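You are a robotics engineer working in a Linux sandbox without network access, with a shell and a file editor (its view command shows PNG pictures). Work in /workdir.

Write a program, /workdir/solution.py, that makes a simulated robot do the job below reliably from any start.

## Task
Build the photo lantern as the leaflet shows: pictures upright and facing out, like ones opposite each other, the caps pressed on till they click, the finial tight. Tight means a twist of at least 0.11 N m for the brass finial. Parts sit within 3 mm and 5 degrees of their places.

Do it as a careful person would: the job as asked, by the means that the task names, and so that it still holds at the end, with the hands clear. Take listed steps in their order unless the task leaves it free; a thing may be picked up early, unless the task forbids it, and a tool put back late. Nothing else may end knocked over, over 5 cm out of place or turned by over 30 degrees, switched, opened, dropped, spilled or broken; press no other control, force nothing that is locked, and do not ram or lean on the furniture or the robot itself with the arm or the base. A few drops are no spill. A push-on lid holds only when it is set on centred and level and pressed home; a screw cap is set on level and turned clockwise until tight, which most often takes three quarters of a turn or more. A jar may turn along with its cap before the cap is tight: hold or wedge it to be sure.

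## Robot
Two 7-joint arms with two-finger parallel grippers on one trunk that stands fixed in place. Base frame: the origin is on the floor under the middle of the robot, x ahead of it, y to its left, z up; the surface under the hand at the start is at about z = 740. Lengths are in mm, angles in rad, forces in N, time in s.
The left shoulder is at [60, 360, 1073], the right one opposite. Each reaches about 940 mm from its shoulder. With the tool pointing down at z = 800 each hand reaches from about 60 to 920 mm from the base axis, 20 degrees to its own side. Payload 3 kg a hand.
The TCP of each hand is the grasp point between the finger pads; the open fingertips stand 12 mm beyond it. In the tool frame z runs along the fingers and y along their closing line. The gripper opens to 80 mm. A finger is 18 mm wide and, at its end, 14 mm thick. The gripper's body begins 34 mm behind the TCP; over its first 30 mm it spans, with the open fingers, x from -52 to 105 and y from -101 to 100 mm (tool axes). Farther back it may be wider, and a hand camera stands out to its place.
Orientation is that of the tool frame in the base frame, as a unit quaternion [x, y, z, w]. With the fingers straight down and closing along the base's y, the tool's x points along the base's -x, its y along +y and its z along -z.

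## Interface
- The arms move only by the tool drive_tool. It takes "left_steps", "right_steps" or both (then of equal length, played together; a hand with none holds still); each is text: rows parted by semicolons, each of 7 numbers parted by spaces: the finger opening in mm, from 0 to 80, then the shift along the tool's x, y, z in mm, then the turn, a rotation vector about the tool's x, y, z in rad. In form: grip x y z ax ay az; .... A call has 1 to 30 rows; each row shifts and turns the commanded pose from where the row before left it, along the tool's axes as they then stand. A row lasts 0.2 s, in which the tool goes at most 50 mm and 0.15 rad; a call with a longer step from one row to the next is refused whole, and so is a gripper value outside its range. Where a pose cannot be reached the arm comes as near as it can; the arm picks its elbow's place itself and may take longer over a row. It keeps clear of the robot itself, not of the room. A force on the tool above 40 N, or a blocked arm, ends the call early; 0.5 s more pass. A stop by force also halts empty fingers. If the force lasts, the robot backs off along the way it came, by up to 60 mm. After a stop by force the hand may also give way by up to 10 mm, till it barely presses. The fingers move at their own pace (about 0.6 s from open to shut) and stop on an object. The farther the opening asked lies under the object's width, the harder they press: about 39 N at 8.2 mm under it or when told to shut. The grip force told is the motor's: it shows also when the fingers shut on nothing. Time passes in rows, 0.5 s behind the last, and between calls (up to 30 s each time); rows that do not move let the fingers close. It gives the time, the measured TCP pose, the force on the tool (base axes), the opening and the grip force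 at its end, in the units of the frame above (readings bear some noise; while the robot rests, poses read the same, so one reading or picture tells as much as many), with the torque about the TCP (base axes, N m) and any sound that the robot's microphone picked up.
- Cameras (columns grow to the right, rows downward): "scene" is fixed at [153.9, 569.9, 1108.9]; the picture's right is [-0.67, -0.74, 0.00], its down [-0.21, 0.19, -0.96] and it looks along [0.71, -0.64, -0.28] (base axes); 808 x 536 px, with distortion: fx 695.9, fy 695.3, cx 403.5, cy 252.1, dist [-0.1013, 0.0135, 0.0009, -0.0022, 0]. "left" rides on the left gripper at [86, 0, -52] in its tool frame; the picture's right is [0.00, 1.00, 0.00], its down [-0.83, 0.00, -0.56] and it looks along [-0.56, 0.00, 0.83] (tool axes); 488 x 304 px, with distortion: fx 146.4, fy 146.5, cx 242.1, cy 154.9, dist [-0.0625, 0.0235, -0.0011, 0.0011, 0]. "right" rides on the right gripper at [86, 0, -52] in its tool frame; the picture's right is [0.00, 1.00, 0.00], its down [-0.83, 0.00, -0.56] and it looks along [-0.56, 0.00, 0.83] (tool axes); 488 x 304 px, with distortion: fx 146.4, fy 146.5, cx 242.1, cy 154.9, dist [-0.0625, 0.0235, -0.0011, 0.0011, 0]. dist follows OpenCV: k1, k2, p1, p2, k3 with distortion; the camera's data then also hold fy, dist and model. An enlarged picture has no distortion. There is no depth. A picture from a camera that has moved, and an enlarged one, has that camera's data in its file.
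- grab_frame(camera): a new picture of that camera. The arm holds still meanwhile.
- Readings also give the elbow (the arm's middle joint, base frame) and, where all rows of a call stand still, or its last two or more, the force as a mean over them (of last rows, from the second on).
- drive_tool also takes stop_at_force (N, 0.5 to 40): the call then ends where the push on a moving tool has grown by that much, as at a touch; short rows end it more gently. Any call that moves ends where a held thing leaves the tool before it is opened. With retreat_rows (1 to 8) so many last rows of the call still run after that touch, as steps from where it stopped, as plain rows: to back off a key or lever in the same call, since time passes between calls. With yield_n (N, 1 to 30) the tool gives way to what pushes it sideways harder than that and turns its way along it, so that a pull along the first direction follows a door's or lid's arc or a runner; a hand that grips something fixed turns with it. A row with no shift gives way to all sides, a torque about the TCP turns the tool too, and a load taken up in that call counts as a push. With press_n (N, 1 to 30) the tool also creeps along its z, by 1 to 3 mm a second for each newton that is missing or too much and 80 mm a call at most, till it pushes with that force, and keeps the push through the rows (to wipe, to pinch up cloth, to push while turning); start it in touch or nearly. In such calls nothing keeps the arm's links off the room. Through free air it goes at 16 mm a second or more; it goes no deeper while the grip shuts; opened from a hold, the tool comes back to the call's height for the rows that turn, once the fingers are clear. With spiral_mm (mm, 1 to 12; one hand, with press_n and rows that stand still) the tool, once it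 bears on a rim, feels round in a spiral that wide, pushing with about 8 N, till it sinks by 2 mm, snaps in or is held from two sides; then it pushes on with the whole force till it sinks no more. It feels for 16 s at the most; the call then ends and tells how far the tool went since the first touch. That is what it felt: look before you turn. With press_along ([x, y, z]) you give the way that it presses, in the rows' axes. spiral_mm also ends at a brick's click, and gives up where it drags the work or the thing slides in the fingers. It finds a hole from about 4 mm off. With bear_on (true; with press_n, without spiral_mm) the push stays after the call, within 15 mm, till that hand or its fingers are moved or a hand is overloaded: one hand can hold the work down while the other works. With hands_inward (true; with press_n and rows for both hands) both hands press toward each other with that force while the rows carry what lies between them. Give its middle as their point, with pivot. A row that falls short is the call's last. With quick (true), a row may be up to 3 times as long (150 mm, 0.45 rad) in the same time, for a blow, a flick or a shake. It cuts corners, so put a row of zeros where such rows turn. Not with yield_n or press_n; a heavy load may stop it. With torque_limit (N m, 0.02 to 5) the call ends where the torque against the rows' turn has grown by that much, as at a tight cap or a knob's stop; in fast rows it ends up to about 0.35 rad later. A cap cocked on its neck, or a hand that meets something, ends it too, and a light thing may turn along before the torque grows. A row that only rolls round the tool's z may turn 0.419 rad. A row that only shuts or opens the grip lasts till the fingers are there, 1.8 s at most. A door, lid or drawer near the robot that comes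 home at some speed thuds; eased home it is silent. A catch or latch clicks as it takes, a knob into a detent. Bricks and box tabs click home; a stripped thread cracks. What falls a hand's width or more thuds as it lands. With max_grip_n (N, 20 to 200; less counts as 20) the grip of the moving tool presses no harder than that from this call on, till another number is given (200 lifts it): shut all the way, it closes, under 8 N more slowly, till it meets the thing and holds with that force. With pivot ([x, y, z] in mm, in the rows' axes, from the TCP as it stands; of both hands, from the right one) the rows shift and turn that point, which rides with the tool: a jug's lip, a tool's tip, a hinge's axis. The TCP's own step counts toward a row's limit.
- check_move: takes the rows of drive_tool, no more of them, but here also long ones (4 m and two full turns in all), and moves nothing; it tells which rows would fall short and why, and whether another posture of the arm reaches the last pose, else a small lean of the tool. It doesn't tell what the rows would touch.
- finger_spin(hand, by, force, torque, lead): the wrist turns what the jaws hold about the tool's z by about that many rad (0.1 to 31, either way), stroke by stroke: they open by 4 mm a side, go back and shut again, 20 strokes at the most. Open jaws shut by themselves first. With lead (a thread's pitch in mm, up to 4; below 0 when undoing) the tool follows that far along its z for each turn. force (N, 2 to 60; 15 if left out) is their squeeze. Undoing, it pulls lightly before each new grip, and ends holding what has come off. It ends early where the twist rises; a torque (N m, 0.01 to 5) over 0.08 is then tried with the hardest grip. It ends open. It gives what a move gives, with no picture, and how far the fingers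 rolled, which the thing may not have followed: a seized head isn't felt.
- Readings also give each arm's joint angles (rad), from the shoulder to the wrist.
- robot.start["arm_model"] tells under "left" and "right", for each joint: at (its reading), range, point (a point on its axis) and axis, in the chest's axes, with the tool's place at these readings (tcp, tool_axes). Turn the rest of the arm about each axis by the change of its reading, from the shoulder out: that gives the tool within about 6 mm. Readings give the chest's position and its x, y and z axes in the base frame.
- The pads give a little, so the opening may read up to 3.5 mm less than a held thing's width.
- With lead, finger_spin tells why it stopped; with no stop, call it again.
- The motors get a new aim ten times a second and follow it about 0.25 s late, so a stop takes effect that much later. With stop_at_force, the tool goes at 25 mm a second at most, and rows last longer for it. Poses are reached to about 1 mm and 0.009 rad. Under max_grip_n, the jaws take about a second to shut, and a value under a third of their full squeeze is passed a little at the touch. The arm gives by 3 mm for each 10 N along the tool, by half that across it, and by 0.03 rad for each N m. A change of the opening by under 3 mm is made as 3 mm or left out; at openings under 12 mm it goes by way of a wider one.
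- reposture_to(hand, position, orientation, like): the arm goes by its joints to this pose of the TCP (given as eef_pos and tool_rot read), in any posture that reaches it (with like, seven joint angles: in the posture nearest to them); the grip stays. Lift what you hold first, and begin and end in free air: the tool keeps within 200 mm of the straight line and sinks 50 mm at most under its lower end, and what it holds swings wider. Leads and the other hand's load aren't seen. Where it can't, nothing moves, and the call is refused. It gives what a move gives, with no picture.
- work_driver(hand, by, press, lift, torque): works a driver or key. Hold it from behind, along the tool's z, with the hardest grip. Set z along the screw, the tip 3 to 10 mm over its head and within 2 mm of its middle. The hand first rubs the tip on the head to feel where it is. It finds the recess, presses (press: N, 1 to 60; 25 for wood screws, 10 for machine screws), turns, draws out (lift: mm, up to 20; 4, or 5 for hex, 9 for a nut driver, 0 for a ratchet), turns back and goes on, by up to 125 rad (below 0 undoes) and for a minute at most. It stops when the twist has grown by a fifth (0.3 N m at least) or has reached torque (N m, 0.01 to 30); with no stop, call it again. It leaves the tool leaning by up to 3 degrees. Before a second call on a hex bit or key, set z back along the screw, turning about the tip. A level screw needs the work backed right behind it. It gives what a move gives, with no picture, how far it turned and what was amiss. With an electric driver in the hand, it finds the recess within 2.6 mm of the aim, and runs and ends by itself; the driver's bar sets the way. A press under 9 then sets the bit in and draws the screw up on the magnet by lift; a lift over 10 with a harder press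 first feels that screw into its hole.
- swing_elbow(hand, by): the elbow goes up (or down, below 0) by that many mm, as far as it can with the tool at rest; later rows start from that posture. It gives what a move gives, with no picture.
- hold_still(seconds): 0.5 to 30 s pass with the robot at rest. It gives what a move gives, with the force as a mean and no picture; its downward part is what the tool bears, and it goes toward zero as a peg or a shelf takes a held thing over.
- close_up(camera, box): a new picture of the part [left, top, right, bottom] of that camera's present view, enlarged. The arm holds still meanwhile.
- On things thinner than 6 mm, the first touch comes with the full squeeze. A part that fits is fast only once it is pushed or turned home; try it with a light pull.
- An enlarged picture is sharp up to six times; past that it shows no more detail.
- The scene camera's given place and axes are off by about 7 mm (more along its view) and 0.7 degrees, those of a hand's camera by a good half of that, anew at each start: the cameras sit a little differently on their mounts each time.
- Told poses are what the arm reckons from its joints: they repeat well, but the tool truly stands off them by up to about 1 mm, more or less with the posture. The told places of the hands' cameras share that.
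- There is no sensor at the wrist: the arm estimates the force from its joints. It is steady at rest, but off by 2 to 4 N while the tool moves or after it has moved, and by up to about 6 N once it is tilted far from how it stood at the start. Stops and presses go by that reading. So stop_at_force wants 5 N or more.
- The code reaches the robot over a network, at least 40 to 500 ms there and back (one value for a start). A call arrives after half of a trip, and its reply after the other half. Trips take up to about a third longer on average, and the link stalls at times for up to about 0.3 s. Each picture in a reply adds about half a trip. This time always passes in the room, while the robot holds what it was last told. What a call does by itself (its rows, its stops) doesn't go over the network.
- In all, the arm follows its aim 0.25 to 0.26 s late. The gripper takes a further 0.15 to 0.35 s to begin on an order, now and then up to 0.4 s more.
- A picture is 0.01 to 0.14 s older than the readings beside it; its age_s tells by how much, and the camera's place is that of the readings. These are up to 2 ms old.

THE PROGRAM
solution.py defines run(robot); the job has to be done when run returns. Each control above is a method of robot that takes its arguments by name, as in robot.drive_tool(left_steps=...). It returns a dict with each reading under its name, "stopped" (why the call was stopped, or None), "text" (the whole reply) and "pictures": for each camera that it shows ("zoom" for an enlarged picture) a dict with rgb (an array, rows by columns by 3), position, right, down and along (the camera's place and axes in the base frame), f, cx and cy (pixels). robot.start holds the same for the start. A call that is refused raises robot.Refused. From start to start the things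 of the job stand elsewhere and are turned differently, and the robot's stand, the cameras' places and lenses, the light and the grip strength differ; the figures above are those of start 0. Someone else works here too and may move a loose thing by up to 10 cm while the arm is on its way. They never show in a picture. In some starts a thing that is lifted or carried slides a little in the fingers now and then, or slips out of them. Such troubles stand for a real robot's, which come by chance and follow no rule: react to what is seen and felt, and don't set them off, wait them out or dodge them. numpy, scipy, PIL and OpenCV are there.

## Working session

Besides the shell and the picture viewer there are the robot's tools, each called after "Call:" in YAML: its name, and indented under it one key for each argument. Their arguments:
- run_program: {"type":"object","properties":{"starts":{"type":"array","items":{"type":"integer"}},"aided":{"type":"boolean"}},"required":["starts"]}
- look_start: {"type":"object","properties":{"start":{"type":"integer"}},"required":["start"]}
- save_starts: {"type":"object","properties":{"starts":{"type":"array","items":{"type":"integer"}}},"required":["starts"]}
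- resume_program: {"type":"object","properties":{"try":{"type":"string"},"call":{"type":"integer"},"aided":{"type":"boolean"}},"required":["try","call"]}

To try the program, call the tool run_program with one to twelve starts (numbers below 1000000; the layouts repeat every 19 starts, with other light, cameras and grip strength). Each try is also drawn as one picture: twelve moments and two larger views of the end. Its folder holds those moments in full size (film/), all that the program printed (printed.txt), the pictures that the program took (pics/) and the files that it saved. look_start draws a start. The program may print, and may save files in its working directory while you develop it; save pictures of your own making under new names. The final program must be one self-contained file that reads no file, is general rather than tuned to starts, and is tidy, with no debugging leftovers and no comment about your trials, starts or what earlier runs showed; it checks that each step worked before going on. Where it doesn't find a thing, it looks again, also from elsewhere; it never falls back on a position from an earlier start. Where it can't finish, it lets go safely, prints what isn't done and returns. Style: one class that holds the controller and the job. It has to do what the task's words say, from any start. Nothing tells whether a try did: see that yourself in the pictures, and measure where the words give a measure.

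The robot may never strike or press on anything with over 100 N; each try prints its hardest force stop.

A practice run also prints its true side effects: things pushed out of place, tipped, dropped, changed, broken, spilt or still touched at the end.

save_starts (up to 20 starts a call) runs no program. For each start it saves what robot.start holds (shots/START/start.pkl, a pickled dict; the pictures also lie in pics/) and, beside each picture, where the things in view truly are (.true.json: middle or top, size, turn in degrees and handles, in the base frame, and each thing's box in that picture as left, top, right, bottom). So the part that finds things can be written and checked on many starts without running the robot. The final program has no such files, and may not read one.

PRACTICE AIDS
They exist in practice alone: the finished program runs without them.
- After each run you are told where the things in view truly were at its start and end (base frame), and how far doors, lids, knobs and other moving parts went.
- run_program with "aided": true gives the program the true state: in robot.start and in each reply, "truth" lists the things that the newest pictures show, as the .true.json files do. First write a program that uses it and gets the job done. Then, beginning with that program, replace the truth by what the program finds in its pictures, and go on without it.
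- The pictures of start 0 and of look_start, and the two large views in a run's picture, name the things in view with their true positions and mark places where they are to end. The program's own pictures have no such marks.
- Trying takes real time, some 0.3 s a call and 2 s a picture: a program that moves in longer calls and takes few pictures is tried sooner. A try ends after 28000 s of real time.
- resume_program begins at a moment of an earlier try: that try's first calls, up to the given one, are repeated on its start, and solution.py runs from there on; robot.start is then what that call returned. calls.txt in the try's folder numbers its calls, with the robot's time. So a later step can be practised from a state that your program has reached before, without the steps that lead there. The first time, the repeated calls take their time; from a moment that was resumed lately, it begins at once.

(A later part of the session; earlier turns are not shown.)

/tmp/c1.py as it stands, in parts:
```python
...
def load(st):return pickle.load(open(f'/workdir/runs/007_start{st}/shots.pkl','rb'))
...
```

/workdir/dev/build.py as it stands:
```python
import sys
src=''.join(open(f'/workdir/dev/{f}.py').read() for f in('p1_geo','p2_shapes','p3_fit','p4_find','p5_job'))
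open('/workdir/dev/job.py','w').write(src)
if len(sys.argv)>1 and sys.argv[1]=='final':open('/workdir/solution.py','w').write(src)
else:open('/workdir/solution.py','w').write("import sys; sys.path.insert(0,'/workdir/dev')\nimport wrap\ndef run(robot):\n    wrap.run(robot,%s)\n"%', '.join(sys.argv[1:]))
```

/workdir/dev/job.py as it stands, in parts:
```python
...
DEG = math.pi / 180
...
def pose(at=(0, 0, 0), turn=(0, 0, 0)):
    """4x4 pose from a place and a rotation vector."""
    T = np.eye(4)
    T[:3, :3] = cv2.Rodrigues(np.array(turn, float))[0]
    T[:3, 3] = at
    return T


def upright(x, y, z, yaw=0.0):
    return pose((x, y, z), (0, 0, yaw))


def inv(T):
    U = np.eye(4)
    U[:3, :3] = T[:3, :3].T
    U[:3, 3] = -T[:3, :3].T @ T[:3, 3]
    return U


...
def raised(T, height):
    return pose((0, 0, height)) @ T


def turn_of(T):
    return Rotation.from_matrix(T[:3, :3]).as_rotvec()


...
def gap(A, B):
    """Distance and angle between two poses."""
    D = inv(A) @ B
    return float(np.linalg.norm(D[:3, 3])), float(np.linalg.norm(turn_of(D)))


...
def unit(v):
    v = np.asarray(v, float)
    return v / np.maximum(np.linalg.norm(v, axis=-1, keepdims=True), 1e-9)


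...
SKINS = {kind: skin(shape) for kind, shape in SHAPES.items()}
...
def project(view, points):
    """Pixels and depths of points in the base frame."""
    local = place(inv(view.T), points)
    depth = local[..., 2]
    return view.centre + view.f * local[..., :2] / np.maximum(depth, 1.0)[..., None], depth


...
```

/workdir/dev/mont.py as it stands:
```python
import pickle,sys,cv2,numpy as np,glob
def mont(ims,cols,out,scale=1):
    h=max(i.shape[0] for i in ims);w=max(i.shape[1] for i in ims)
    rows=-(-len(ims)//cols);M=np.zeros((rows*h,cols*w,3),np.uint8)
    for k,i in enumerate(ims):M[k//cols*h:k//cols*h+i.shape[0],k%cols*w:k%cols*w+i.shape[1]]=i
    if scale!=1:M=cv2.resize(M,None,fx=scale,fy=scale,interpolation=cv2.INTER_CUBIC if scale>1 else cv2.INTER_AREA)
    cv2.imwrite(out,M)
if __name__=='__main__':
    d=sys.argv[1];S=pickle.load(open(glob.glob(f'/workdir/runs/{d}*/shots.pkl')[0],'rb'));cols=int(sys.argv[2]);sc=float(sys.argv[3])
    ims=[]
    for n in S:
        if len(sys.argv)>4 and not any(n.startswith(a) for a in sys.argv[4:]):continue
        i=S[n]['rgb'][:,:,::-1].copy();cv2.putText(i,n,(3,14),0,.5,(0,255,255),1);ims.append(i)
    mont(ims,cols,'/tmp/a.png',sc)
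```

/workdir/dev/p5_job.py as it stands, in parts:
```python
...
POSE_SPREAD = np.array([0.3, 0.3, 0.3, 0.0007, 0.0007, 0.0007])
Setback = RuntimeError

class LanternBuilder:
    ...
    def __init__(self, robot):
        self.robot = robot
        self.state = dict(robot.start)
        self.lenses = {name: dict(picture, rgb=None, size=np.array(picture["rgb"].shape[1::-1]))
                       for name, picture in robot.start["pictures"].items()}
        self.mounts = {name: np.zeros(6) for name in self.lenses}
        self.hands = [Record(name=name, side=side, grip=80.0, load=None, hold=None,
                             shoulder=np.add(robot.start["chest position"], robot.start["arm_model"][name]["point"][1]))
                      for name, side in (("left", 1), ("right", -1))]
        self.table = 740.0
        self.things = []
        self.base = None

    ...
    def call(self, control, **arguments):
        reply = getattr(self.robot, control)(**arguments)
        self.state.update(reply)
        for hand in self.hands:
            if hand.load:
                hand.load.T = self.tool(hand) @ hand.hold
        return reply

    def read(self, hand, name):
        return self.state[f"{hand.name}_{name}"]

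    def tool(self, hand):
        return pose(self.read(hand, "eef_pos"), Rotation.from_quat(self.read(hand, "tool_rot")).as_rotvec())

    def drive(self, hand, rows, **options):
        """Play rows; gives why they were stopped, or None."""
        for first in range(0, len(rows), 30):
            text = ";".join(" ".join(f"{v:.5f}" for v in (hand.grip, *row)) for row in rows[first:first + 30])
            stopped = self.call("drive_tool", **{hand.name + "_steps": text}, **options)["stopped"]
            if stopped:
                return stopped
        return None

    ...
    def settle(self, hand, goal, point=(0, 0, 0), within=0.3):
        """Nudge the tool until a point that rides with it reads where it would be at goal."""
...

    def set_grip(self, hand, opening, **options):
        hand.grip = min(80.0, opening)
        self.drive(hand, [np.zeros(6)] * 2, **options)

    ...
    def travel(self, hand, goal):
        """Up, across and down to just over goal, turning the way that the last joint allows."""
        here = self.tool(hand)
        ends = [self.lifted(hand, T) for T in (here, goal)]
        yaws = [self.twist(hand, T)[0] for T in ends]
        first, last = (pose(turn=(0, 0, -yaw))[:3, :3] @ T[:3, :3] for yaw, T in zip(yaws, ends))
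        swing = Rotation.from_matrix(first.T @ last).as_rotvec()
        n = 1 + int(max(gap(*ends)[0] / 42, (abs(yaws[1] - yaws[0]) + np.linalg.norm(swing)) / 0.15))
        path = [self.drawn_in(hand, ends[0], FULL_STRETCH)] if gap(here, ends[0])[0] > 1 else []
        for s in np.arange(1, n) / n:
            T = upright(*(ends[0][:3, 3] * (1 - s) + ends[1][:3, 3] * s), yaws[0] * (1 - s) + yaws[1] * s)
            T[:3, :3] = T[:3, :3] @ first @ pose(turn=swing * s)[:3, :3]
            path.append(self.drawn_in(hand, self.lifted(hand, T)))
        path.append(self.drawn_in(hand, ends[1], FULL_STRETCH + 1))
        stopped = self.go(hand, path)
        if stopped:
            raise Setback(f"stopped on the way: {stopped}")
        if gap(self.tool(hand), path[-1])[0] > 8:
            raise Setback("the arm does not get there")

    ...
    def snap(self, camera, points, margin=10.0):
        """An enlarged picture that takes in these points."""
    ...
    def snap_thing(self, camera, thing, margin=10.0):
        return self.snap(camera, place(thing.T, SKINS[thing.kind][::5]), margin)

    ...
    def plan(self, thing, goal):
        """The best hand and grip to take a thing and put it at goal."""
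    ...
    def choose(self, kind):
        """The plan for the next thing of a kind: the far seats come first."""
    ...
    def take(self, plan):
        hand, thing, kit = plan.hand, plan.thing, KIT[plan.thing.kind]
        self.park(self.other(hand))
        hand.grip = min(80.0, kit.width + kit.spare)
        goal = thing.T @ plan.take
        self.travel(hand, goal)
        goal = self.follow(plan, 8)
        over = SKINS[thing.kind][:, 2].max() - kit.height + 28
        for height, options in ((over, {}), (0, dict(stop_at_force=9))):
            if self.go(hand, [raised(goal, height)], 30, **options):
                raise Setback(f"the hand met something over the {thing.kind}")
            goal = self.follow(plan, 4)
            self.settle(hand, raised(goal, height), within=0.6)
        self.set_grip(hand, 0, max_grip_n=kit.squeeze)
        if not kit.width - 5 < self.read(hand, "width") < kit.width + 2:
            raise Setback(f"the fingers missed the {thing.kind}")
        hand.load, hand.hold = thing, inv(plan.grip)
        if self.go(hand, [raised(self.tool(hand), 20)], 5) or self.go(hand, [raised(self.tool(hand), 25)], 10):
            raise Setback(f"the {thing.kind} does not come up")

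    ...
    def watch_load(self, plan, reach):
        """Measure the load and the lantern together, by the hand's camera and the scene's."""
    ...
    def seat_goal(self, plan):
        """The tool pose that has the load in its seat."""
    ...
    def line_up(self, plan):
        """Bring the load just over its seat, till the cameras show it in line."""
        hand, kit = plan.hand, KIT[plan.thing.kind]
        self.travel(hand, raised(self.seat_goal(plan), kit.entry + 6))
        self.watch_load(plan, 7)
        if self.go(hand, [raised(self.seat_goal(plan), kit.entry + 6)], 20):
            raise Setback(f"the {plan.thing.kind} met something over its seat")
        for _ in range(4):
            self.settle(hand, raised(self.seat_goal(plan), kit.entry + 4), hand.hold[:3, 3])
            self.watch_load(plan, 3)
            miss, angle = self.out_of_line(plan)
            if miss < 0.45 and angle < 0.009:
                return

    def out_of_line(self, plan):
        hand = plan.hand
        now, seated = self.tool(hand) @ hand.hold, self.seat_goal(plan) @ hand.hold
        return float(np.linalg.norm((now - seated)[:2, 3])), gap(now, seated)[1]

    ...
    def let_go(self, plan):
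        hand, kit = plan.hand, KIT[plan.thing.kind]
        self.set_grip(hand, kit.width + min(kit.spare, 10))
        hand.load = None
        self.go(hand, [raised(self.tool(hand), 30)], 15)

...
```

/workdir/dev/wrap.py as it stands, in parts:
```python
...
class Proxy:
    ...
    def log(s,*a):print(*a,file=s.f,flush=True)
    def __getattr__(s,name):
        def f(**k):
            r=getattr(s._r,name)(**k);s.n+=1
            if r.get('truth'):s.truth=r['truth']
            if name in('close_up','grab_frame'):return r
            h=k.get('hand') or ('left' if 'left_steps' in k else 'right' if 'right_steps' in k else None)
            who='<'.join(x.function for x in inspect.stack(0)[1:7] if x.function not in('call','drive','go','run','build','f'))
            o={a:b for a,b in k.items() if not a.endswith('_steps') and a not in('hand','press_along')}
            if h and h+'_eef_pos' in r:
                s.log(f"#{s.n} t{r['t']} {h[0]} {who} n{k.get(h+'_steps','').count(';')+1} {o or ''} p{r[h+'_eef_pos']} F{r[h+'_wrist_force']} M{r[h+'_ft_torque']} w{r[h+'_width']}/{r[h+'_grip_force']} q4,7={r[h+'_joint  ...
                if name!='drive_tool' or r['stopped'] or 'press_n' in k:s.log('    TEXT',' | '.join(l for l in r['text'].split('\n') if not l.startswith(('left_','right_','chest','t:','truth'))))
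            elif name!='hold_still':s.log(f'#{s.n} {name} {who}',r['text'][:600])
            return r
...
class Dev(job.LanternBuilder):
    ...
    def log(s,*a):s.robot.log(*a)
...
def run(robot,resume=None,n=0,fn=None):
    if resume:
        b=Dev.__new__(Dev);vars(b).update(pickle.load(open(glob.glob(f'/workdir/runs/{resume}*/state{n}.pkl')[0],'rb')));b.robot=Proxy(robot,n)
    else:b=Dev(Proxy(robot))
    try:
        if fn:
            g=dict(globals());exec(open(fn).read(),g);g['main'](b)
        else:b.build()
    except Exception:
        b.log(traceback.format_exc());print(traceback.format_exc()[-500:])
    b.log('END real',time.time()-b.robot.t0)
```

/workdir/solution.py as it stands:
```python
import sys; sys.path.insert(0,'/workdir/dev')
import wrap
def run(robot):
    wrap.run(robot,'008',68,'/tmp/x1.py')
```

```bash
cd /workdir/runs/009_start0; python3 - <<'EOF'
import pickle,numpy as np
np.set_printoptions(precision=1,suppress=True,linewidth=200,sign=' ')
T0,rec=pickle.load(open('rec.pkl','rb'));c=np.zeros(3);q0=np.array(rec[0][5])
for n,d,w,p,r,q in rec:
    c=c+d;print(c,'err',p-T0[:3,3]-c,np.rint(r*1e3).astype(int),np.rint((np.array(q)-q0)*1e3).astype(int))
EOF
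```

```text
[ 0.  0.  0.] err [ 0.   0.  -0.1] [ 1 -4  0] [ 0  0  0  0  0  0  0]
[ 0.  0.  0.] err [ 0.   0.  -0.1] [ 1 -4  0] [ 0  0  0  0  0  0  0]
[ 0.  0.  0.] err [ 0.   0.  -0.1] [ 1 -4  0] [ 0  0  0  0  0  0  0]
[ 0.   0.3  0. ] err [ 0.  -0.3 -0.1] [ 1 -4  0] [ 0  0  0  0  0  0  0]
[ 0.   0.6  0. ] err [ 0.6 -0.1 -0.2] [ 1 -4  0] [ 1  6  0 -7  0  3 -2]
[ 0.   0.9  0. ] err [ 0.6 -0.4  0. ] [ 1 -4  0] [ 1  4  0 -7  0  2 -2]
[ 0.   1.2  0. ] err [ 0.6 -0.7  0. ] [ 1 -4  0] [ 1  4  0 -7  0  2 -2]
[ 0.   1.5  0. ] err [ 0.6  0.6 -0.1] [ 1 -4  0] [  5   7   0 -11  -2   5   0]
[ 0.   1.8  0. ] err [ 0.7  0.2 -0.1] [ 1 -4  0] [  5   7   0 -11  -2   3   0]
[ 0.   2.1  0. ] err [ 0.7 -0.1  0. ] [ 1 -4  0] [  5   7   0 -11  -2   3   0]
[ 0.   1.8  0. ] err [ 0.7  0.3  0. ] [ 1 -4  0] [  5   7   0 -11  -2   3   0]
[ 0.   1.5  0. ] err [ 0.7  0.5 -0.1] [ 1 -4  0] [  5   7   0 -11  -2   3   0]
[ 0.   1.2  0. ] err [ 0.2  0.1  0. ] [ 1 -4  0] [ 3  4  0 -4  0  2  0]
[ 0.   0.9  0. ] err [ 0.9 -0.4  0.1] [ 1 -4  0] [ 1  6  0 -7  0  3 -2]
[ 0.   0.6  0. ] err [ 0.9 -0.1  0.1] [ 1 -4  0] [ 3  4  0 -7  0  2 -2]
[ 0.   0.3  0. ] err [ 0.9  0.3  0.2] [ 1 -4  0] [ 3  4  0 -7  0  2 -2]
[ 0. -0.  0.] err [ 0.2 -0.1 -0.1] [ 1 -4  0] [ 0  0  0  0  0  0 -2]
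[ 0.3 -0.   0. ] err [-0.1 -0.1 -0.1] [ 1 -4  0] [ 0  0  0  0  0  0 -2]
[ 0.6 -0.   0. ] err [ 0.4 -0.1  0.3] [ 1 -4  0] [ 1  4  0 -5  0  2 -2]
[ 0.9 -0.   0. ] err [ 0.2 -0.2  0.2] [ 1 -4  0] [ 1  4  0 -5  0  3 -2]
[ 1.2 -0.   0. ] err [-0.1 -0.2  0.2] [ 1 -4  0] [ 1  4  0 -5  0  3 -2]
[ 1.5 -0.   0. ] err [ 0.9  0.2 -0.1] [ 1 -4  0] [  3   9  -2 -14   0   7  -5]
[ 1.8 -0.   0. ] err [ 0.6  0.1  0.1] [ 1 -4  0] [  3   9  -2 -14   0   7  -4]
[ 2.1 -0.   0. ] err [ 0.3  0.1  0.1] [ 1 -4  0] [  3   9  -2 -14   0   7  -4]
[ 1.8 -0.   0. ] err [ 0.6  0.1  0.1] [ 1 -4  0] [  3   9  -2 -14   0   7  -4]
[ 1.5 -0.   0. ] err [ 0.9  0.1  0.1] [ 1 -4  0] [  3   9  -2 -14   0   7  -4]
[ 1.2 -0.   0. ] err [ 1.2  0.1  0.1] [ 1 -4  0] [  3   9  -2 -14   0   7  -4]
[ 0.9 -0.   0. ] err [ 0.4 -0.2  0.5] [ 1 -4  0] [ 1  4 -2 -5  0  2 -2]
[ 0.6 -0.   0. ] err [ 0.7 -0.1  0.2] [ 1 -4  0] [ 1  4 -2 -5  0  2 -2]
[ 0.3 -0.   0. ] err [ 1.  -0.2  0.3] [ 1 -4  0] [ 1  4 -2 -5  0  2 -2]
[-0. -0.  0.] err [ 1.3 -0.1  0.3] [ 1 -4  0] [ 1  4 -2 -5  0  2 -2]
[-0. -0. -3.] err [ 0.3  0.4 -0.5] [ 1 -4  0] [ 3  6 -2  0 -2 -5  0]
[-0. -0. -6.] err [ 0.6 -0.1  0.5] [ 1 -4  0] [ 3  9 -4  0 -2 -9  0]
[-0. -0. -9.] err [ 0.7  0.   0.1] [ 1 -4  0] [  3  13  -6   3  -3 -14   0]
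[ -0.  -0. -12.] err [ 0.1 -0.2  0.2] [ 1 -4  0] [  3  13  -7  10  -3 -23   2]
[ -0.  -0. -15.] err [ 0.2 -0.5 -0.1] [ 1 -4  0] [  3  16  -9  12  -5 -28   3]
[ -0.  -0. -18.] err [ 0.3 -0.6 -0.3] [ 1 -4  0] [  3  20 -11  15  -7 -33   3]
[ -0.    0.3 -21. ] err [ 0.  -0.6 -0.1] [ 1 -4  0] [  5  21 -13  17  -7 -38   5]
[ -0.    0.6 -24. ] err [-0.3 -0.2 -0.4] [ 1 -4  0] [  7  28 -14  15  -9 -42   7]
[ -0.    0.9 -27. ] err [ 0.4 -0.6  0. ] [ 1 -4  0] [  7  30 -14  17 -10 -47   7]
[ -0.    1.2 -30. ] err [-0.6 -0.5 -0.4] [ 1 -4  0] [  8  34 -16  21 -12 -54   9]
[ -0.    1.5 -33. ] err [ 0.1 -0.5  0. ] [ 1 -4  0] [ 10  39 -18  19 -12 -58   9]
[ -0.    1.2 -36. ] err [ 0.1 -0.3 -0.2] [ 1 -4  0] [ 10  42 -20  21 -14 -63  10]
[ -0.    0.9 -39. ] err [ 0.3 -0.2 -0.5] [-1 -4 -2] [-11  55  12  21 -47 -61  26]
[ -0.    0.6 -42. ] err [-0.5 -0.4  0. ] [-1 -4  0] [-13  55  10  26 -45 -68  26]
[ -0.    0.3 -45. ] err [-0.3  0.1 -0.4] [-1 -4  0] [-11  60   8  28 -47 -73  26]
[ -0.  -0. -48.] err [-0.5  0.4 -0.5] [-1 -4  0] [-11  63   6  28 -49 -79  28]
[  0.3  -0.  -51. ] err [-0.2  0.1  0.5] [-1 -4  0] [ -9  68   5  28 -49 -80  28]
[  0.6  -0.  -54. ] err [-0.4  0.  -0.5] [-1 -4  0] [ -7  72   3  28 -51 -87  28]
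[  0.9  -0.  -57. ] err [-0.7  0.3  0.2] [-1 -4  0] [ -7  75   1  28 -52 -91  28]
[  1.2  -0.  -60. ] err [-0.2  0.2 -0.4] [-1 -4  0] [ -6  84  -2  22 -54 -93  28]
[  0.9  -0.  -63. ] err [ 0.4 -0.2  0.4] [-1 -4  0] [ -4  88  -4  22 -54 -98  28]
[  0.6  -0.  -66. ] err [ 0.4  0.2 -0.7] [-1 -4  0] [  -4   93   -6   24  -56 -103   30]
[  0.3  -0.  -69. ] err [ 0.3 -0.1 -0.2] [-1 -4  0] [  -4   93   -7   29  -58 -110   31]
[ -0.  -0. -72.] err [ 0.8 -0.1 -0.5] [-1 -4  0] [  -2   98   -9   28  -59 -114   31]
[ -0.  -0. -72.] err [ 0.8 -0.1 -0.3] [-1 -4  0] [  -2   98   -9   29  -59 -114   31]
[ -0.  -0. -72.] err [ 0.8 -0.1 -0.3] [-1 -4  0] [  -2   98   -9   29  -59 -114   31]
[ -0.  -0. -72.] err [ 0.8 -0.1 -0.3] [-1 -4  0] [  -2   98   -9   29  -59 -114   31]
[ -0.  -0. -52.] err [ 0.1 -0.1  0.2] [ 1 -4  0] [ -6  67   0  29 -45 -86  24]
[ -0.  -0. -72.] err [-0.4  0.2 -0.4] [-1 -4  0] [   1   95  -14   35  -54 -117   31]
[ -0.  -0. -52.] err [ 0.3 -0.4 -0.6] [ 1 -4  0] [ -4  67  -6  29 -40 -87  23]
[ -0.  -0. -72.] err [-0.1 -0.3 -0.4] [-1 -4  0] [   3   93  -18   35  -49 -119   28]
[ -0.  -0. -52.] err [-0.5 -0.4 -0.3] [ 1 -4  0] [  0  63 -11  33 -37 -89  21]
[ -0.  -0. -72.] err [-0.1  0.1 -0.7] [-1 -4  0] [   8   93  -23   33  -45 -119   26]
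```

```bash
cd /workdir/dev; python3 - <<'EOF'
s=open('p5_job.py').read()
s=s.replace('''        self.table = 740.0
''','''        for hand in self.hands:
            self.forget_aim(hand)
        self.table = 740.0
''')
a=s.index('    def drive(');b=s.index('    def set_grip')
s=s[:a]+'''    def forget_aim(self, hand):
        hand.aim, hand.doubt = self.tool(hand), AIM_SCATTER.copy()

    def note_aim(self, hand, aim):
        """The joints stop in small steps round the commanded pose: a Kalman filter keeps track of the latter."""
        carry = np.eye(6)
        carry[:3, 3:] = np.cross(np.eye(3), aim[:3, 3] - hand.aim[:3, 3]).T
        doubt = carry @ hand.doubt @ carry.T + 0.01 * AIM_SCATTER
        T = self.tool(hand)
        miss = np.r_[T[:3, 3] - aim[:3, 3], turn_of(T @ inv(aim))]
        if miss @ np.linalg.solve(doubt + AIM_SCATTER, miss) > 45:
            return self.forget_aim(hand)
        gain = doubt @ np.linalg.inv(doubt + AIM_SCATTER)
        fix = gain @ miss
        hand.aim, hand.doubt = pose(aim[:3, 3] + fix[:3], fix[3:]) @ pose(-aim[:3, 3]) @ aim, doubt - gain @ doubt

    def drive(self, hand, rows, **options):
        """Play rows; gives why they were stopped, or None."""
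        for first in range(0, len(rows), 30):
            some = rows[first:first + 30]
            text = ";".join(" ".join(f"{v:.6f}" for v in (hand.grip, *row)) for row in some)
            stopped = self.call("drive_tool", **{hand.name + "_steps": text}, **options)["stopped"]
            if stopped or "press_n" in options:
                self.forget_aim(hand)
                return stopped
            if np.any(some):
                self.note_aim(hand, functools.reduce(np.matmul, [pose(row[:3], row[3:]) for row in some], hand.aim))
        return None

    def go(self, hand, path, step=45.0, **options):
        """Straight from pose to pose, at most step mm a row."""
        T, rows = hand.aim, []
        for goal in path:
            distance, angle = gap(T, goal)
            n = max(1, math.ceil(distance / step), math.ceil(angle / 0.14))
            shift, turn = (goal[:3, 3] - T[:3, 3]) / n, turn_of(inv(T) @ goal) / n
            for _ in range(n):
                rows.append((*(shift @ T[:3, :3]), *turn))
                T = pose(shift) @ T @ pose(turn=turn)
        return self.drive(hand, rows, **options)

'''+s[b:]
s=s.replace("Setback = RuntimeError","AIM_SCATTER = np.diag([0.4, 0.4, 0.4, 0.003, 0.003, 0.003]) ** 2\nSetback = RuntimeError")
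s=s.replace("        here = self.tool(hand)\n","        here = hand.aim\n")
s=s.replace("            self.settle(hand, raised(goal, height), within=0.6)\n","        self.go(hand, [goal])\n")
s=s.replace("[raised(self.tool(hand), ","[raised(hand.aim, ")
a=s.index('        if self.go(hand, [raised(self.seat_goal(plan), kit.entry + 6)], 20)');b=s.index('    def out_of_line')
s=s[:a]+'''        for height in (7, 5, 4, 4):
            if self.go(hand, [raised(self.seat_goal(plan), kit.entry + height)], 20):
                raise Setback(f"the {plan.thing.kind} met something over its seat")
            self.watch_load(plan, 3)
            miss, angle = self.out_of_line(plan)
            if miss < 0.4 and angle < 0.008:
                break
        self.go(hand, [raised(self.seat_goal(plan), kit.entry + 3)])

'''+s[b:]
s=s.replace("now, seated = self.tool(hand) @ hand.hold, self.seat_goal","now, seated = hand.aim @ hand.hold, self.seat_goal")
open('p5_job.py','w').write(s)
s=open('wrap.py').read()
s=s.replace('''p{r[h+'_eef_pos']} F{r[h+'_wrist_force']} M{r[h+'_ft_torque']} w{r[h+'_width']}/{r[h+'_grip_force']} q4,7={r[h+'_joint angles'][3]},{r[h+'_joint angles'][6]}",r['stopped'] or '',{a:b for a,b in r.items() if not a.startswith(('left_','right_','chest','left j','right j')) and a not in('t','text','stopped','pictures','truth')} or '')''',
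'''p{r[h+'_eef_pos']} F{r[h+'_wrist_force']} Mz{r[h+'_ft_torque'][2]} w{r[h+'_width']}/{r[h+'_grip_force']} q{r[h+'_joint angles'][3]:.2f},{r[h+'_joint angles'][6]:.2f}".replace(', ',','),(r['stopped'] or '')[:90],{a[:60]:b for a,b in r.items() if not a.startswith(('left_','right_','chest','left j','right j','stopped')) and a not in('t','text','stopped','pictures','truth')} or '')''')
s=s.replace("if name!='drive_tool' or r['stopped'] or 'press_n' in k","if name!='drive_tool' or (r['stopped'] and 'as was asked' not in r['stopped']) or 'press_n' in k")
s=s.replace("('left_','right_','chest','t:','truth')","('left_','right_','chest','t:','truth','left joints','right joints')")
s=s.replace("not in('call','drive','go','run','build','f'))","not in('call','drive','go','run','build','f','install','main'))")
s=s.replace("    def out_of_line(","""    def note_aim(s,hand,aim):
        T=s.tool(hand);super().note_aim(hand,aim);s.log('    aim',np.round(T[:3,3]-aim[:3,3],1),np.rint(turn_of(T@inv(aim))*1e3),f'{hand.doubt[0,0]**.5:.2f}')
    def out_of_line(""")
s=s.replace("b.robot=Proxy(robot,n)","b.robot=Proxy(robot,n);[b.forget_aim(h) for h in b.hands if not hasattr(h,'aim')]")
open('wrap.py','w').write(s)
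EOF
cat > /tmp/x2.py <<'EOF'
def main(b):
    out={};eye=np.array(b.lenses['scene']['position'])
    for kind in('light','tube','post','dog','frame','cap','roof','finial'):
      try:
        p=b.choose(kind);h=p.hand;T0=p.thing.T.copy()
        b.take(p);back=raised(h.aim,-45)
        at=np.array([600,130,1010.]);look=unit(at-eye);az=math.atan2(look[1],look[0]);side=np.array([-math.sin(az),math.cos(az),0]);pitch=math.asin(-look[2])
        V=[];mid=SKINS[kind][:,2].max()/2
        for n,(yaw,tip) in enumerate([(0,0),(90,0),(45,35),(45,-30)]):
            G=inv(h.hold);hy=math.atan2(-G[0,1],G[1,1])
            T=pose(at,side*(pitch+tip*DEG))@upright(0,0,-mid,az+yaw*DEG*(1)-hy)
            if n==0:b.travel(h,T@G)
            b.go(h,[T@G]);b.call('hold_still',seconds=.5)
            V.append(dict(tool=b.tool(h),T=p.thing.T.copy(),views=[b.snap_thing('scene',p.thing,6),b.snap_thing(h.name,p.thing,6)]))
            if kind in('post','dog','frame','tube'):V[-1]['views'].append(b.snap('scene',p.thing.T[:3,3],10))
        out[kind]=V
        if kind in('post','dog'):
            b.travel(h,back);out[kind+'_rack']=[b.snap(h.name,T0[:3,3],25),b.snap('scene',T0[:3,3],25)]
        b.travel(h,back);b.go(h,[raised(back,45)]);b.go(h,[raised(back,0.3)],3,stop_at_force=7);b.let_go(p);p.thing.T=T0
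      except Exception:b.log(traceback.format_exc());break
    for V in out.values():
        for v in V:
            for w in(v['views'] if isinstance(v,dict) else [v]):w.rgb=w.rgb.astype(np.uint8);w.channels=None
    pickle.dump(out,open('parts.pkl','wb'))
EOF
python3 build.py "'008',68,'/tmp/x2.py'"
```

```text
(no output)
```

Call:
resume_program:
  try: "008_start0"
  call: 68

```text
start 0: the program ran to its end; ended at 427 s after 286 calls; force stops 0; side effects: none; picture: runs/010_start0/film.png
truly, at the start (base frame, mm): lantern base middle [760.0, 23.0, 804.0], turned -94.0 degrees; battery tea light middle [678.0, 147.0, 760.0], turned -170.0 degrees; diffuser tube middle [638.0, 288.0, 775.0], turned -160.0 degrees; top frame middle [718.0, -317.0, 752.0], turned -74.0 degrees; lantern roof middle [755.0, -146.0, 766.0], turned -112.0 degrees; corner post middle [868.0, -92.0, 798.0], turned -87.0 degrees; dog picture pane middle [747.0, 311.0, 791.0], turned -89.0 degrees; corner post middle [871.0, -148.0, 798.0], turned -87.0 degrees; hills picture pane middle [749.0, 199.0, 791.0], turned -89.0 degrees; corner post middle [873.0, -204.0, 798.0], turned -87.0 degrees; dog picture pane middle [839.0, 200.0, 791.0], turned -89.0 degrees; corner post middle [876.0, -260.0, 798.0], turned -87.0 degrees; hills picture pane middle [837.0, 312.0, 791.0], turned -89.0 degrees; push cap middle [650.0, 65.0, 747.0], turned 170.0 degrees; push cap middle [603.0, 85.0, 747.0], turned 170.0 degrees; push cap middle [641.0, -40.0, 747.0], turned 147.0 degrees
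truly, at the end (base frame, mm): lantern base middle [760.0, 23.0, 804.0], turned -94.0 degrees; battery tea light middle [677.0, 146.0, 760.0], turned -170.0 degrees; diffuser tube middle [637.0, 288.0, 775.0], turned -160.0 degrees; top frame middle [718.0, -317.0, 752.0], turned -74.0 degrees; lantern roof middle [755.0, -146.0, 766.0], turned -112.0 degrees; corner post middle [869.0, -92.0, 798.0], turned -87.0 degrees; dog picture pane middle [747.0, 311.0, 791.0], turned -89.0 degrees; corner post middle [871.0, -148.0, 798.0], turned -88.0 degrees; hills picture pane middle [749.0, 199.0, 791.0], turned -89.0 degrees; corner post middle [873.0, -204.0, 798.0], turned -88.0 degrees; dog picture pane middle [839.0, 200.0, 791.0], turned -89.0 degrees; corner post middle [876.0, -260.0, 798.0], turned -88.0 degrees; hills picture pane middle [837.0, 312.0, 791.0], turned -89.0 degrees; push cap middle [650.0, 63.0, 747.0], turned 170.0 degrees; push cap middle [603.0, 85.0, 747.0], turned 170.0 degrees; push cap middle [641.0, -40.0, 747.0], turned 147.0 degrees
```

```bash
cd /workdir/runs/010_start0; grep -E "PLAN|fit|Trace|Error|set_grip<take" log.txt | cut -c1-170; grep aim log.txt | sed -n '20,50p' | tr '\n' ' ' | sed 's/ \+/ /g'; cd /workdir/dev; cat > /tmp/p1.py <<'EOF'
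import sys;sys.path.insert(0,'/workdir/dev')
from wrap import *
from mont import mont
P=pickle.load(open('/workdir/runs/010_start0/parts.pkl','rb'))
if __name__=='__main__':
  ims=[]
  for k in sys.argv[1:]:
    for v in P[k]:
        w=v['views'][2 if len(v['views'])>2 else 0] if isinstance(v,dict) else v
        ims.append(cv2.resize(w.rgb[:,:,::-1],(484,323),interpolation=cv2.INTER_AREA))
  mont(ims,4,'/tmp/a.png',1)
EOF
python3 /tmp/p1.py light tube post dog post_rack dog_rack
```

```text
PLAN light left cost 5.6 from [676.25 146.9  740.03] seat [ 0.  0. 24.] tilt 5 spot [ 0.    0.   21.24] yaw -15>-94 stretch 558 687 lean -0 (0.9s)
  fit14 locate<follow 0.62 l0.62/52 thing=[ 0.75 -0.    0.02 -0.   -0.   -0.  ]
  fit15 locate<follow 0.82 l0.82/87 thing=[ 0.82 -0.21  0.1  -0.   -0.    0.  ]
  fit16 locate<follow 0.56 l0.56/79 thing=[-1.03  0.23  0.09 -0.   -0.    0.  ]
#76 t75.5 l set_grip<take n2 {'max_grip_n': 200} p[677.3,146.7,761.5] F[-0.6,-1.0,-0.2] Mz0.17 w36.1/38.7 q1.80,0.46  
PLAN tube left cost 3.1 from [637.75 287.99 740.  ] seat [ 0.  0. 24.] tilt 5 spot [ 0.    0.   62.74] yaw -45>-94 stretch 485 684 lean -0 (0.0s)
  fit17 locate<follow 0.99 l0.99/109 thing=[ 0.14 -0.81  0.25  0.    0.   -0.  ]
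  fit18 locate<follow 1.00 l1.00/113 thing=[-0.33  0.52  0.04  0.    0.   -0.  ]
  fit19 locate<follow 0.82 l0.82/103 thing=[-0.13  0.17  0.03  0.    0.    0.  ]
#108 t111.2 l set_grip<take n2 {'max_grip_n': 20} p[637.3,287.4,802.4] F[0.4,-1.1,0.0] Mz0.08 w56.0/18.2 q2.11,-0.28  
PLAN post right cost 8.6 from [865.36 -91.77 752.06] seat [45. 45. 20.] tilt -30 spot [ 0.    0.   88.96] yaw 183>176 stretch 679 699 lean -0 (0.9s)
  fit20 locate<follow 0.97 r0.97/32 thing=[ 2.37  0.49  0.05  0.   -0.   -4.35]
  fit21 locate<follow 0.83 r0.83/65 thing=[ 0.33 -0.74  0.04  0.   -0.   -5.21]
  fit22 locate<follow 0.88 r0.88/82 thing=[-0.07  0.04  0.09  0.   -0.    1.22]
#145 t154.9 r set_grip<take n2 {'max_grip_n': 200} p[867.4,-91.9,840.9] F[-0.7,0.7,1.1] Mz0.05 w17.6/39.7 q1.06,-2.35  
PLAN dog left cost 9.3 from [747.23 310.4  747.95] seat [45. -0. 24.] tilt 20 spot [  0.   -18.    86.88] yaw 90>-94 stretch 611 706 lean -1 (1.5s)
  fit23 locate<follow 0.59 l0.59/63 thing=[ 0.28  0.75  0.01  0.    2.66 50.79]
  fit24 locate<follow 0.91 l0.91/95 thing=[  0.81   0.3   -0.01   0.   -18.35 -38.63]
  fit25 locate<follow 0.91 l0.91/32 thing=[ 0.29  0.15  0.01  0.   -4.31  4.75]
#187 t215.1 l set_grip<take n2 {'max_grip_n': 200} p[746.3,293.5,835.0] F[-0.5,0.2,-1.5] Mz-0.04 w1.1/39.2 q1.57,1.49  
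PLAN frame right cost 4.1 from [ 718.2  -316.41  748.02] seat [  0.   0. 112.] tilt 0 spot [45.5  0.   6.5] yaw 106>86 stretch 539 671 lean -0 (0.1s)
  fit26 locate<follow 0.87 r0.87/208 thing=[ 0.06  0.45  0.22  0.   -0.    0.06]
  fit27 locate<follow 0.89 r0.89/207 thing=[-0.32 -0.45 -0.03  0.   -0.    1.38]
  fit28 locate<follow 0.88 r0.88/173 thing=[-0.08 -0.31 -0.17  0.   -0.    0.04]
#227 t263.3 r set_grip<take n2 {'max_grip_n': 200} p[674.1,-329.5,755.4] F[0.0,-2.6,-0.4] Mz0.11 w24.4/39.4 q1.92,-1.63  
PLAN cap left cost 4.3 from [648.78  65.18 740.05] seat [ 45.  45. 120.] tilt 10 spot [ 0.    0.   15.89] yaw -60>-49 stretch 556 686 lean 0 (4.3s)
  fit29 locate<follow 0.90 l0.90/41 thing=[ 0.99 -0.37  0.01 -0.   -0.    0.  ]
  fit30 locate<follow 0.96 l0.96/78 thing=[-0.16 -0.36  0.21  0.   -0.    0.  ]
  fit31 locate<follow 1.00 l1.00/84 thing=[-0.22  0.38  0.38 -0.   -0.    0.  ]
#264 t315.1 l set_grip<take n2 {'max_grip_n': 200} p[649.4,65.0,756.9] F[0.5,0.3,0.2] Mz0.33 w14.0/38.8 q1.77,-0.06  
PLAN roof right cost 3.5 from [ 755.07 -144.62  739.97] seat [  0.   0. 113.] tilt 10 spot [ 0.    0.   44.89] yaw 53>71 stretch 619 684 lean -0 (0.1s)
  fit32 locate<follow 0.83 r0.83/107 thing=[ 0.52 -0.14  0.21  0.   -0.    3.41]
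  fit33 locate<follow 0.96 r0.96/131 thing=[-0.59 -0.67 -0.03 -0.   -0.   -3.67]
  fit34 locate<follow 0.84 r0.84/122 thing=[-0.06 -0.39 -0.08  0.   -0.    0.51]
#297 t355.5 r set_grip<take n2 {'max_grip_n': 200} p[754.4,-145.3,785.0] F[-0.8,0.8,-0.4] Mz-0.01 w20.7/38.6 q1.54,-0.53  
PLAN finial left cost 5.9 from [ 673.71 -115.46  740.05] seat [  0.    0.  157.8] tilt 0 spot [ 0.   0.  13.5] yaw -75>-64 stretch 697 690 lean 0 (0.0s)
  fit35 locate<follow 0.76 l0.76/50 thing=[ 0.62 -1.17  0.01  0.    0.   -0.  ]
  fit36 locate<follow 0.93 l0.93/90 thing=[-0.02  0.16  0.13  0.    0.   -0.  ]
  fit37 locate<follow 0.90 l0.90/82 thing=[ 0.14 -0.04  0.07 -0.   -0.   -0.  ]
#330 t398.4 l set_grip<take n2 {'max_grip_n': 200} p[675.0,-117.1,754.5] F[-0.3,-0.6,1.0] Mz0.3 w23.8/39.1 q0.92,-0.90  
 aim [ 0.2 -0.1 -0.2] [ 1. -2. 1.] 0.14 aim [-0. 0. -0.6] [ 1. -1. 1.] 0.14 aim [-1. -0.1 -0.5] [2. 1. 2.] 0.21 aim [-0.8 0. -0.9] [2. 1. 1.] 0.18 aim [-0.8 -0.1 -1.1] [ 0. 0. -0.] 0.17 aim [-0.3 0.3 -0.2] [ 4. 3. -4.] 0.16 aim [ 0.8 0.3 -0.4] [-2. -1. 4.] 0.15 aim [ 0.6 0. -0.8] [-2. 2. -2.] 0.17 aim [ 0.1 -0.3 0.2] [-3. 0. -2.] 0.18 aim [ 0.2 0. -0.9] [-4. 3. 0.] 0.18 aim [-0.6 0.4 -0.3] [-3. 3. 0.] 0.16 aim [-1.3 -0.6 -1.2] [-2. -6. -4.] 0.25 aim [0.1 0.8 1. ] [ 1. 2. -0.] 0.32 aim [-0.2 0.1 0. ] [ 3. -0. 3.] 0.25 aim [-0.7 -0. -0.4] [ 3. -0. 8.] 0.22 aim [-0.6 -0.2 -0.2] [3. 2. 7.] 0.19 aim [-0.1 -0.1 -0.5] [ 2. 1. -5.] 0.18 aim [ 0.4 -0.1 -0. ] [ 1. 1. -4.] 0.16 aim [ 0.5 0.1 -0.1] [-2. -1. -1.] 0.19 aim [-0. -0.4 -0.3] [-4. -2. 1.] 0.22 aim [ 0. -0.3 -0.3] [-3. -1. 3.] 0.19 aim [-0.9 -1.2 -0.6] [ -132. 125. -1163.] 0.40 aim [-17.3 13.5 9.6] [-529. -293. -345.] 0.40 aim [ 14. -18.2 0.4] [ 403. 349. -374.] 0.40 aim [-0.9 -0.6 -0.3] [ 1. 7. -2.] 0.31 aim [-0.1 0.3 -0.3] [ 4. -1. -7.]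 0.26 aim [ 0. -0.5 -0.4] [ 1. 1. -2.] 0.22 aim [ 0.8 -0.5 -0. ] [-1. -6. -2.] 0.21 aim [ 0.3 0.3 -0.1] [-1. -4. -2.] 0.20 aim [-0.1 0.1 -0.4] [-2. -1. -2.] 0.17 aim [ 0.3 -0.4 -0.6] [ 2. -2. -2.] 0.24 
```

View /tmp/a.png

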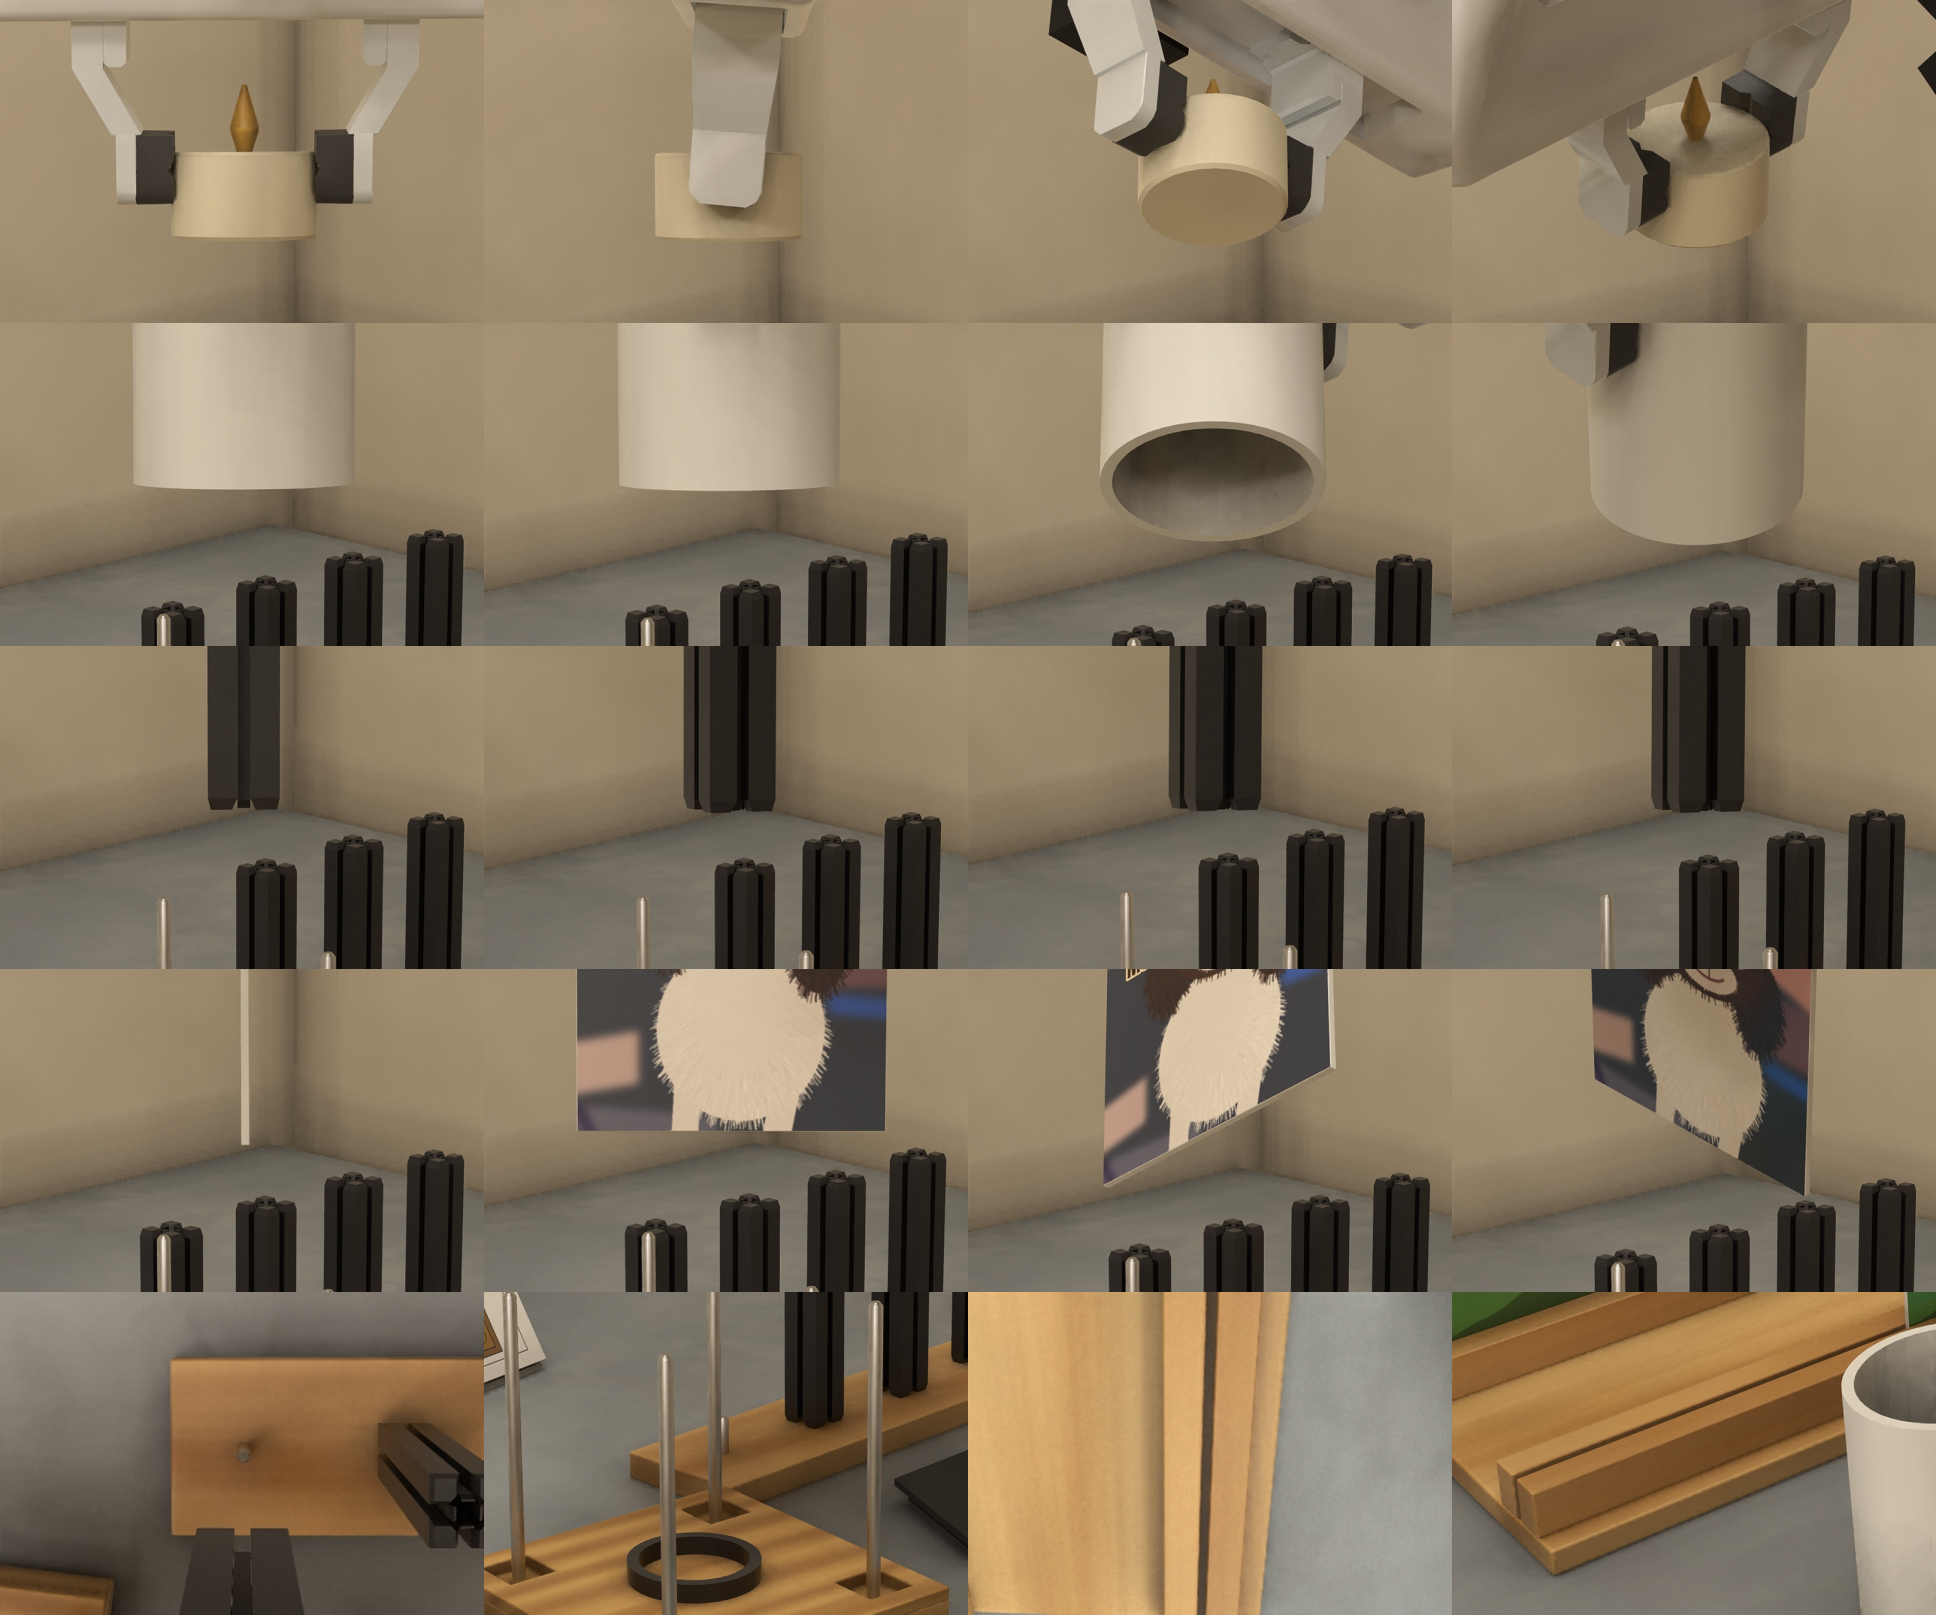

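```bash
cd /workdir/dev; cat > /tmp/p2.py <<'EOF'
exec(open('/tmp/p1.py').read().split("if __name__")[0])
def rect(w,T,xs,zs,k=10):
    eye=w.T[:3,3];ax=T[:3,2];sd=unit(np.cross(T[:3,3]-eye,ax))
    X,Z=np.meshgrid(np.arange(xs[0]*k,xs[1]*k)/k,np.arange(zs[1]*k,zs[0]*k,-1)/k)
    px,_=project(w,T[:3,3]+X[...,None]*sd+Z[...,None]*ax)
    im=cv2.remap(w.rgb[:,:,::-1],px[...,0].astype('f4'),px[...,1].astype('f4'),cv2.INTER_CUBIC)
    im=(255*(im/255.)**.7).astype('u1');g=im.copy()
    for x in range(xs[0],xs[1]):
        if x%5==0:cv2.line(g,((x-xs[0])*k,0),((x-xs[0])*k,9999),(255,0,0),1);cv2.putText(g,str(x),((x-xs[0])*k+2,12),0,.45,(255,0,0),1)
    for z in range(zs[0],zs[1]):
        if z%5==0:cv2.line(g,(0,(zs[1]-z)*k),(9999,(zs[1]-z)*k),(255,0,0),1);cv2.putText(g,str(z),(2,(zs[1]-z)*k-2),0,.45,(255,0,0),1)
    return cv2.addWeighted(im,.55,g,.45,0)
if __name__=='__main__':
  ims=[rect(P[k][i]['views'][0],P[k][i]['T'],(-24,24),(-6,42)) for k,i in(('light',0),('light',1),('cap',0),('finial',0))]
  for k in('cap','finial','roof','frame'):
    for v in P[k][0:3:2]:
        w=v['views'][0];ims.append(cv2.resize(w.rgb[:,170:650,::-1][30:510] if k in('cap','finial') else w.rgb[:,:,::-1],(480,480) if k in('cap','finial') else (480,320),interpolation=cv2.INTER_AREA))
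  mont(ims,4,'/tmp/a.png',1)
EOF
python3 /tmp/p2.py
```

```text
(no output)
```

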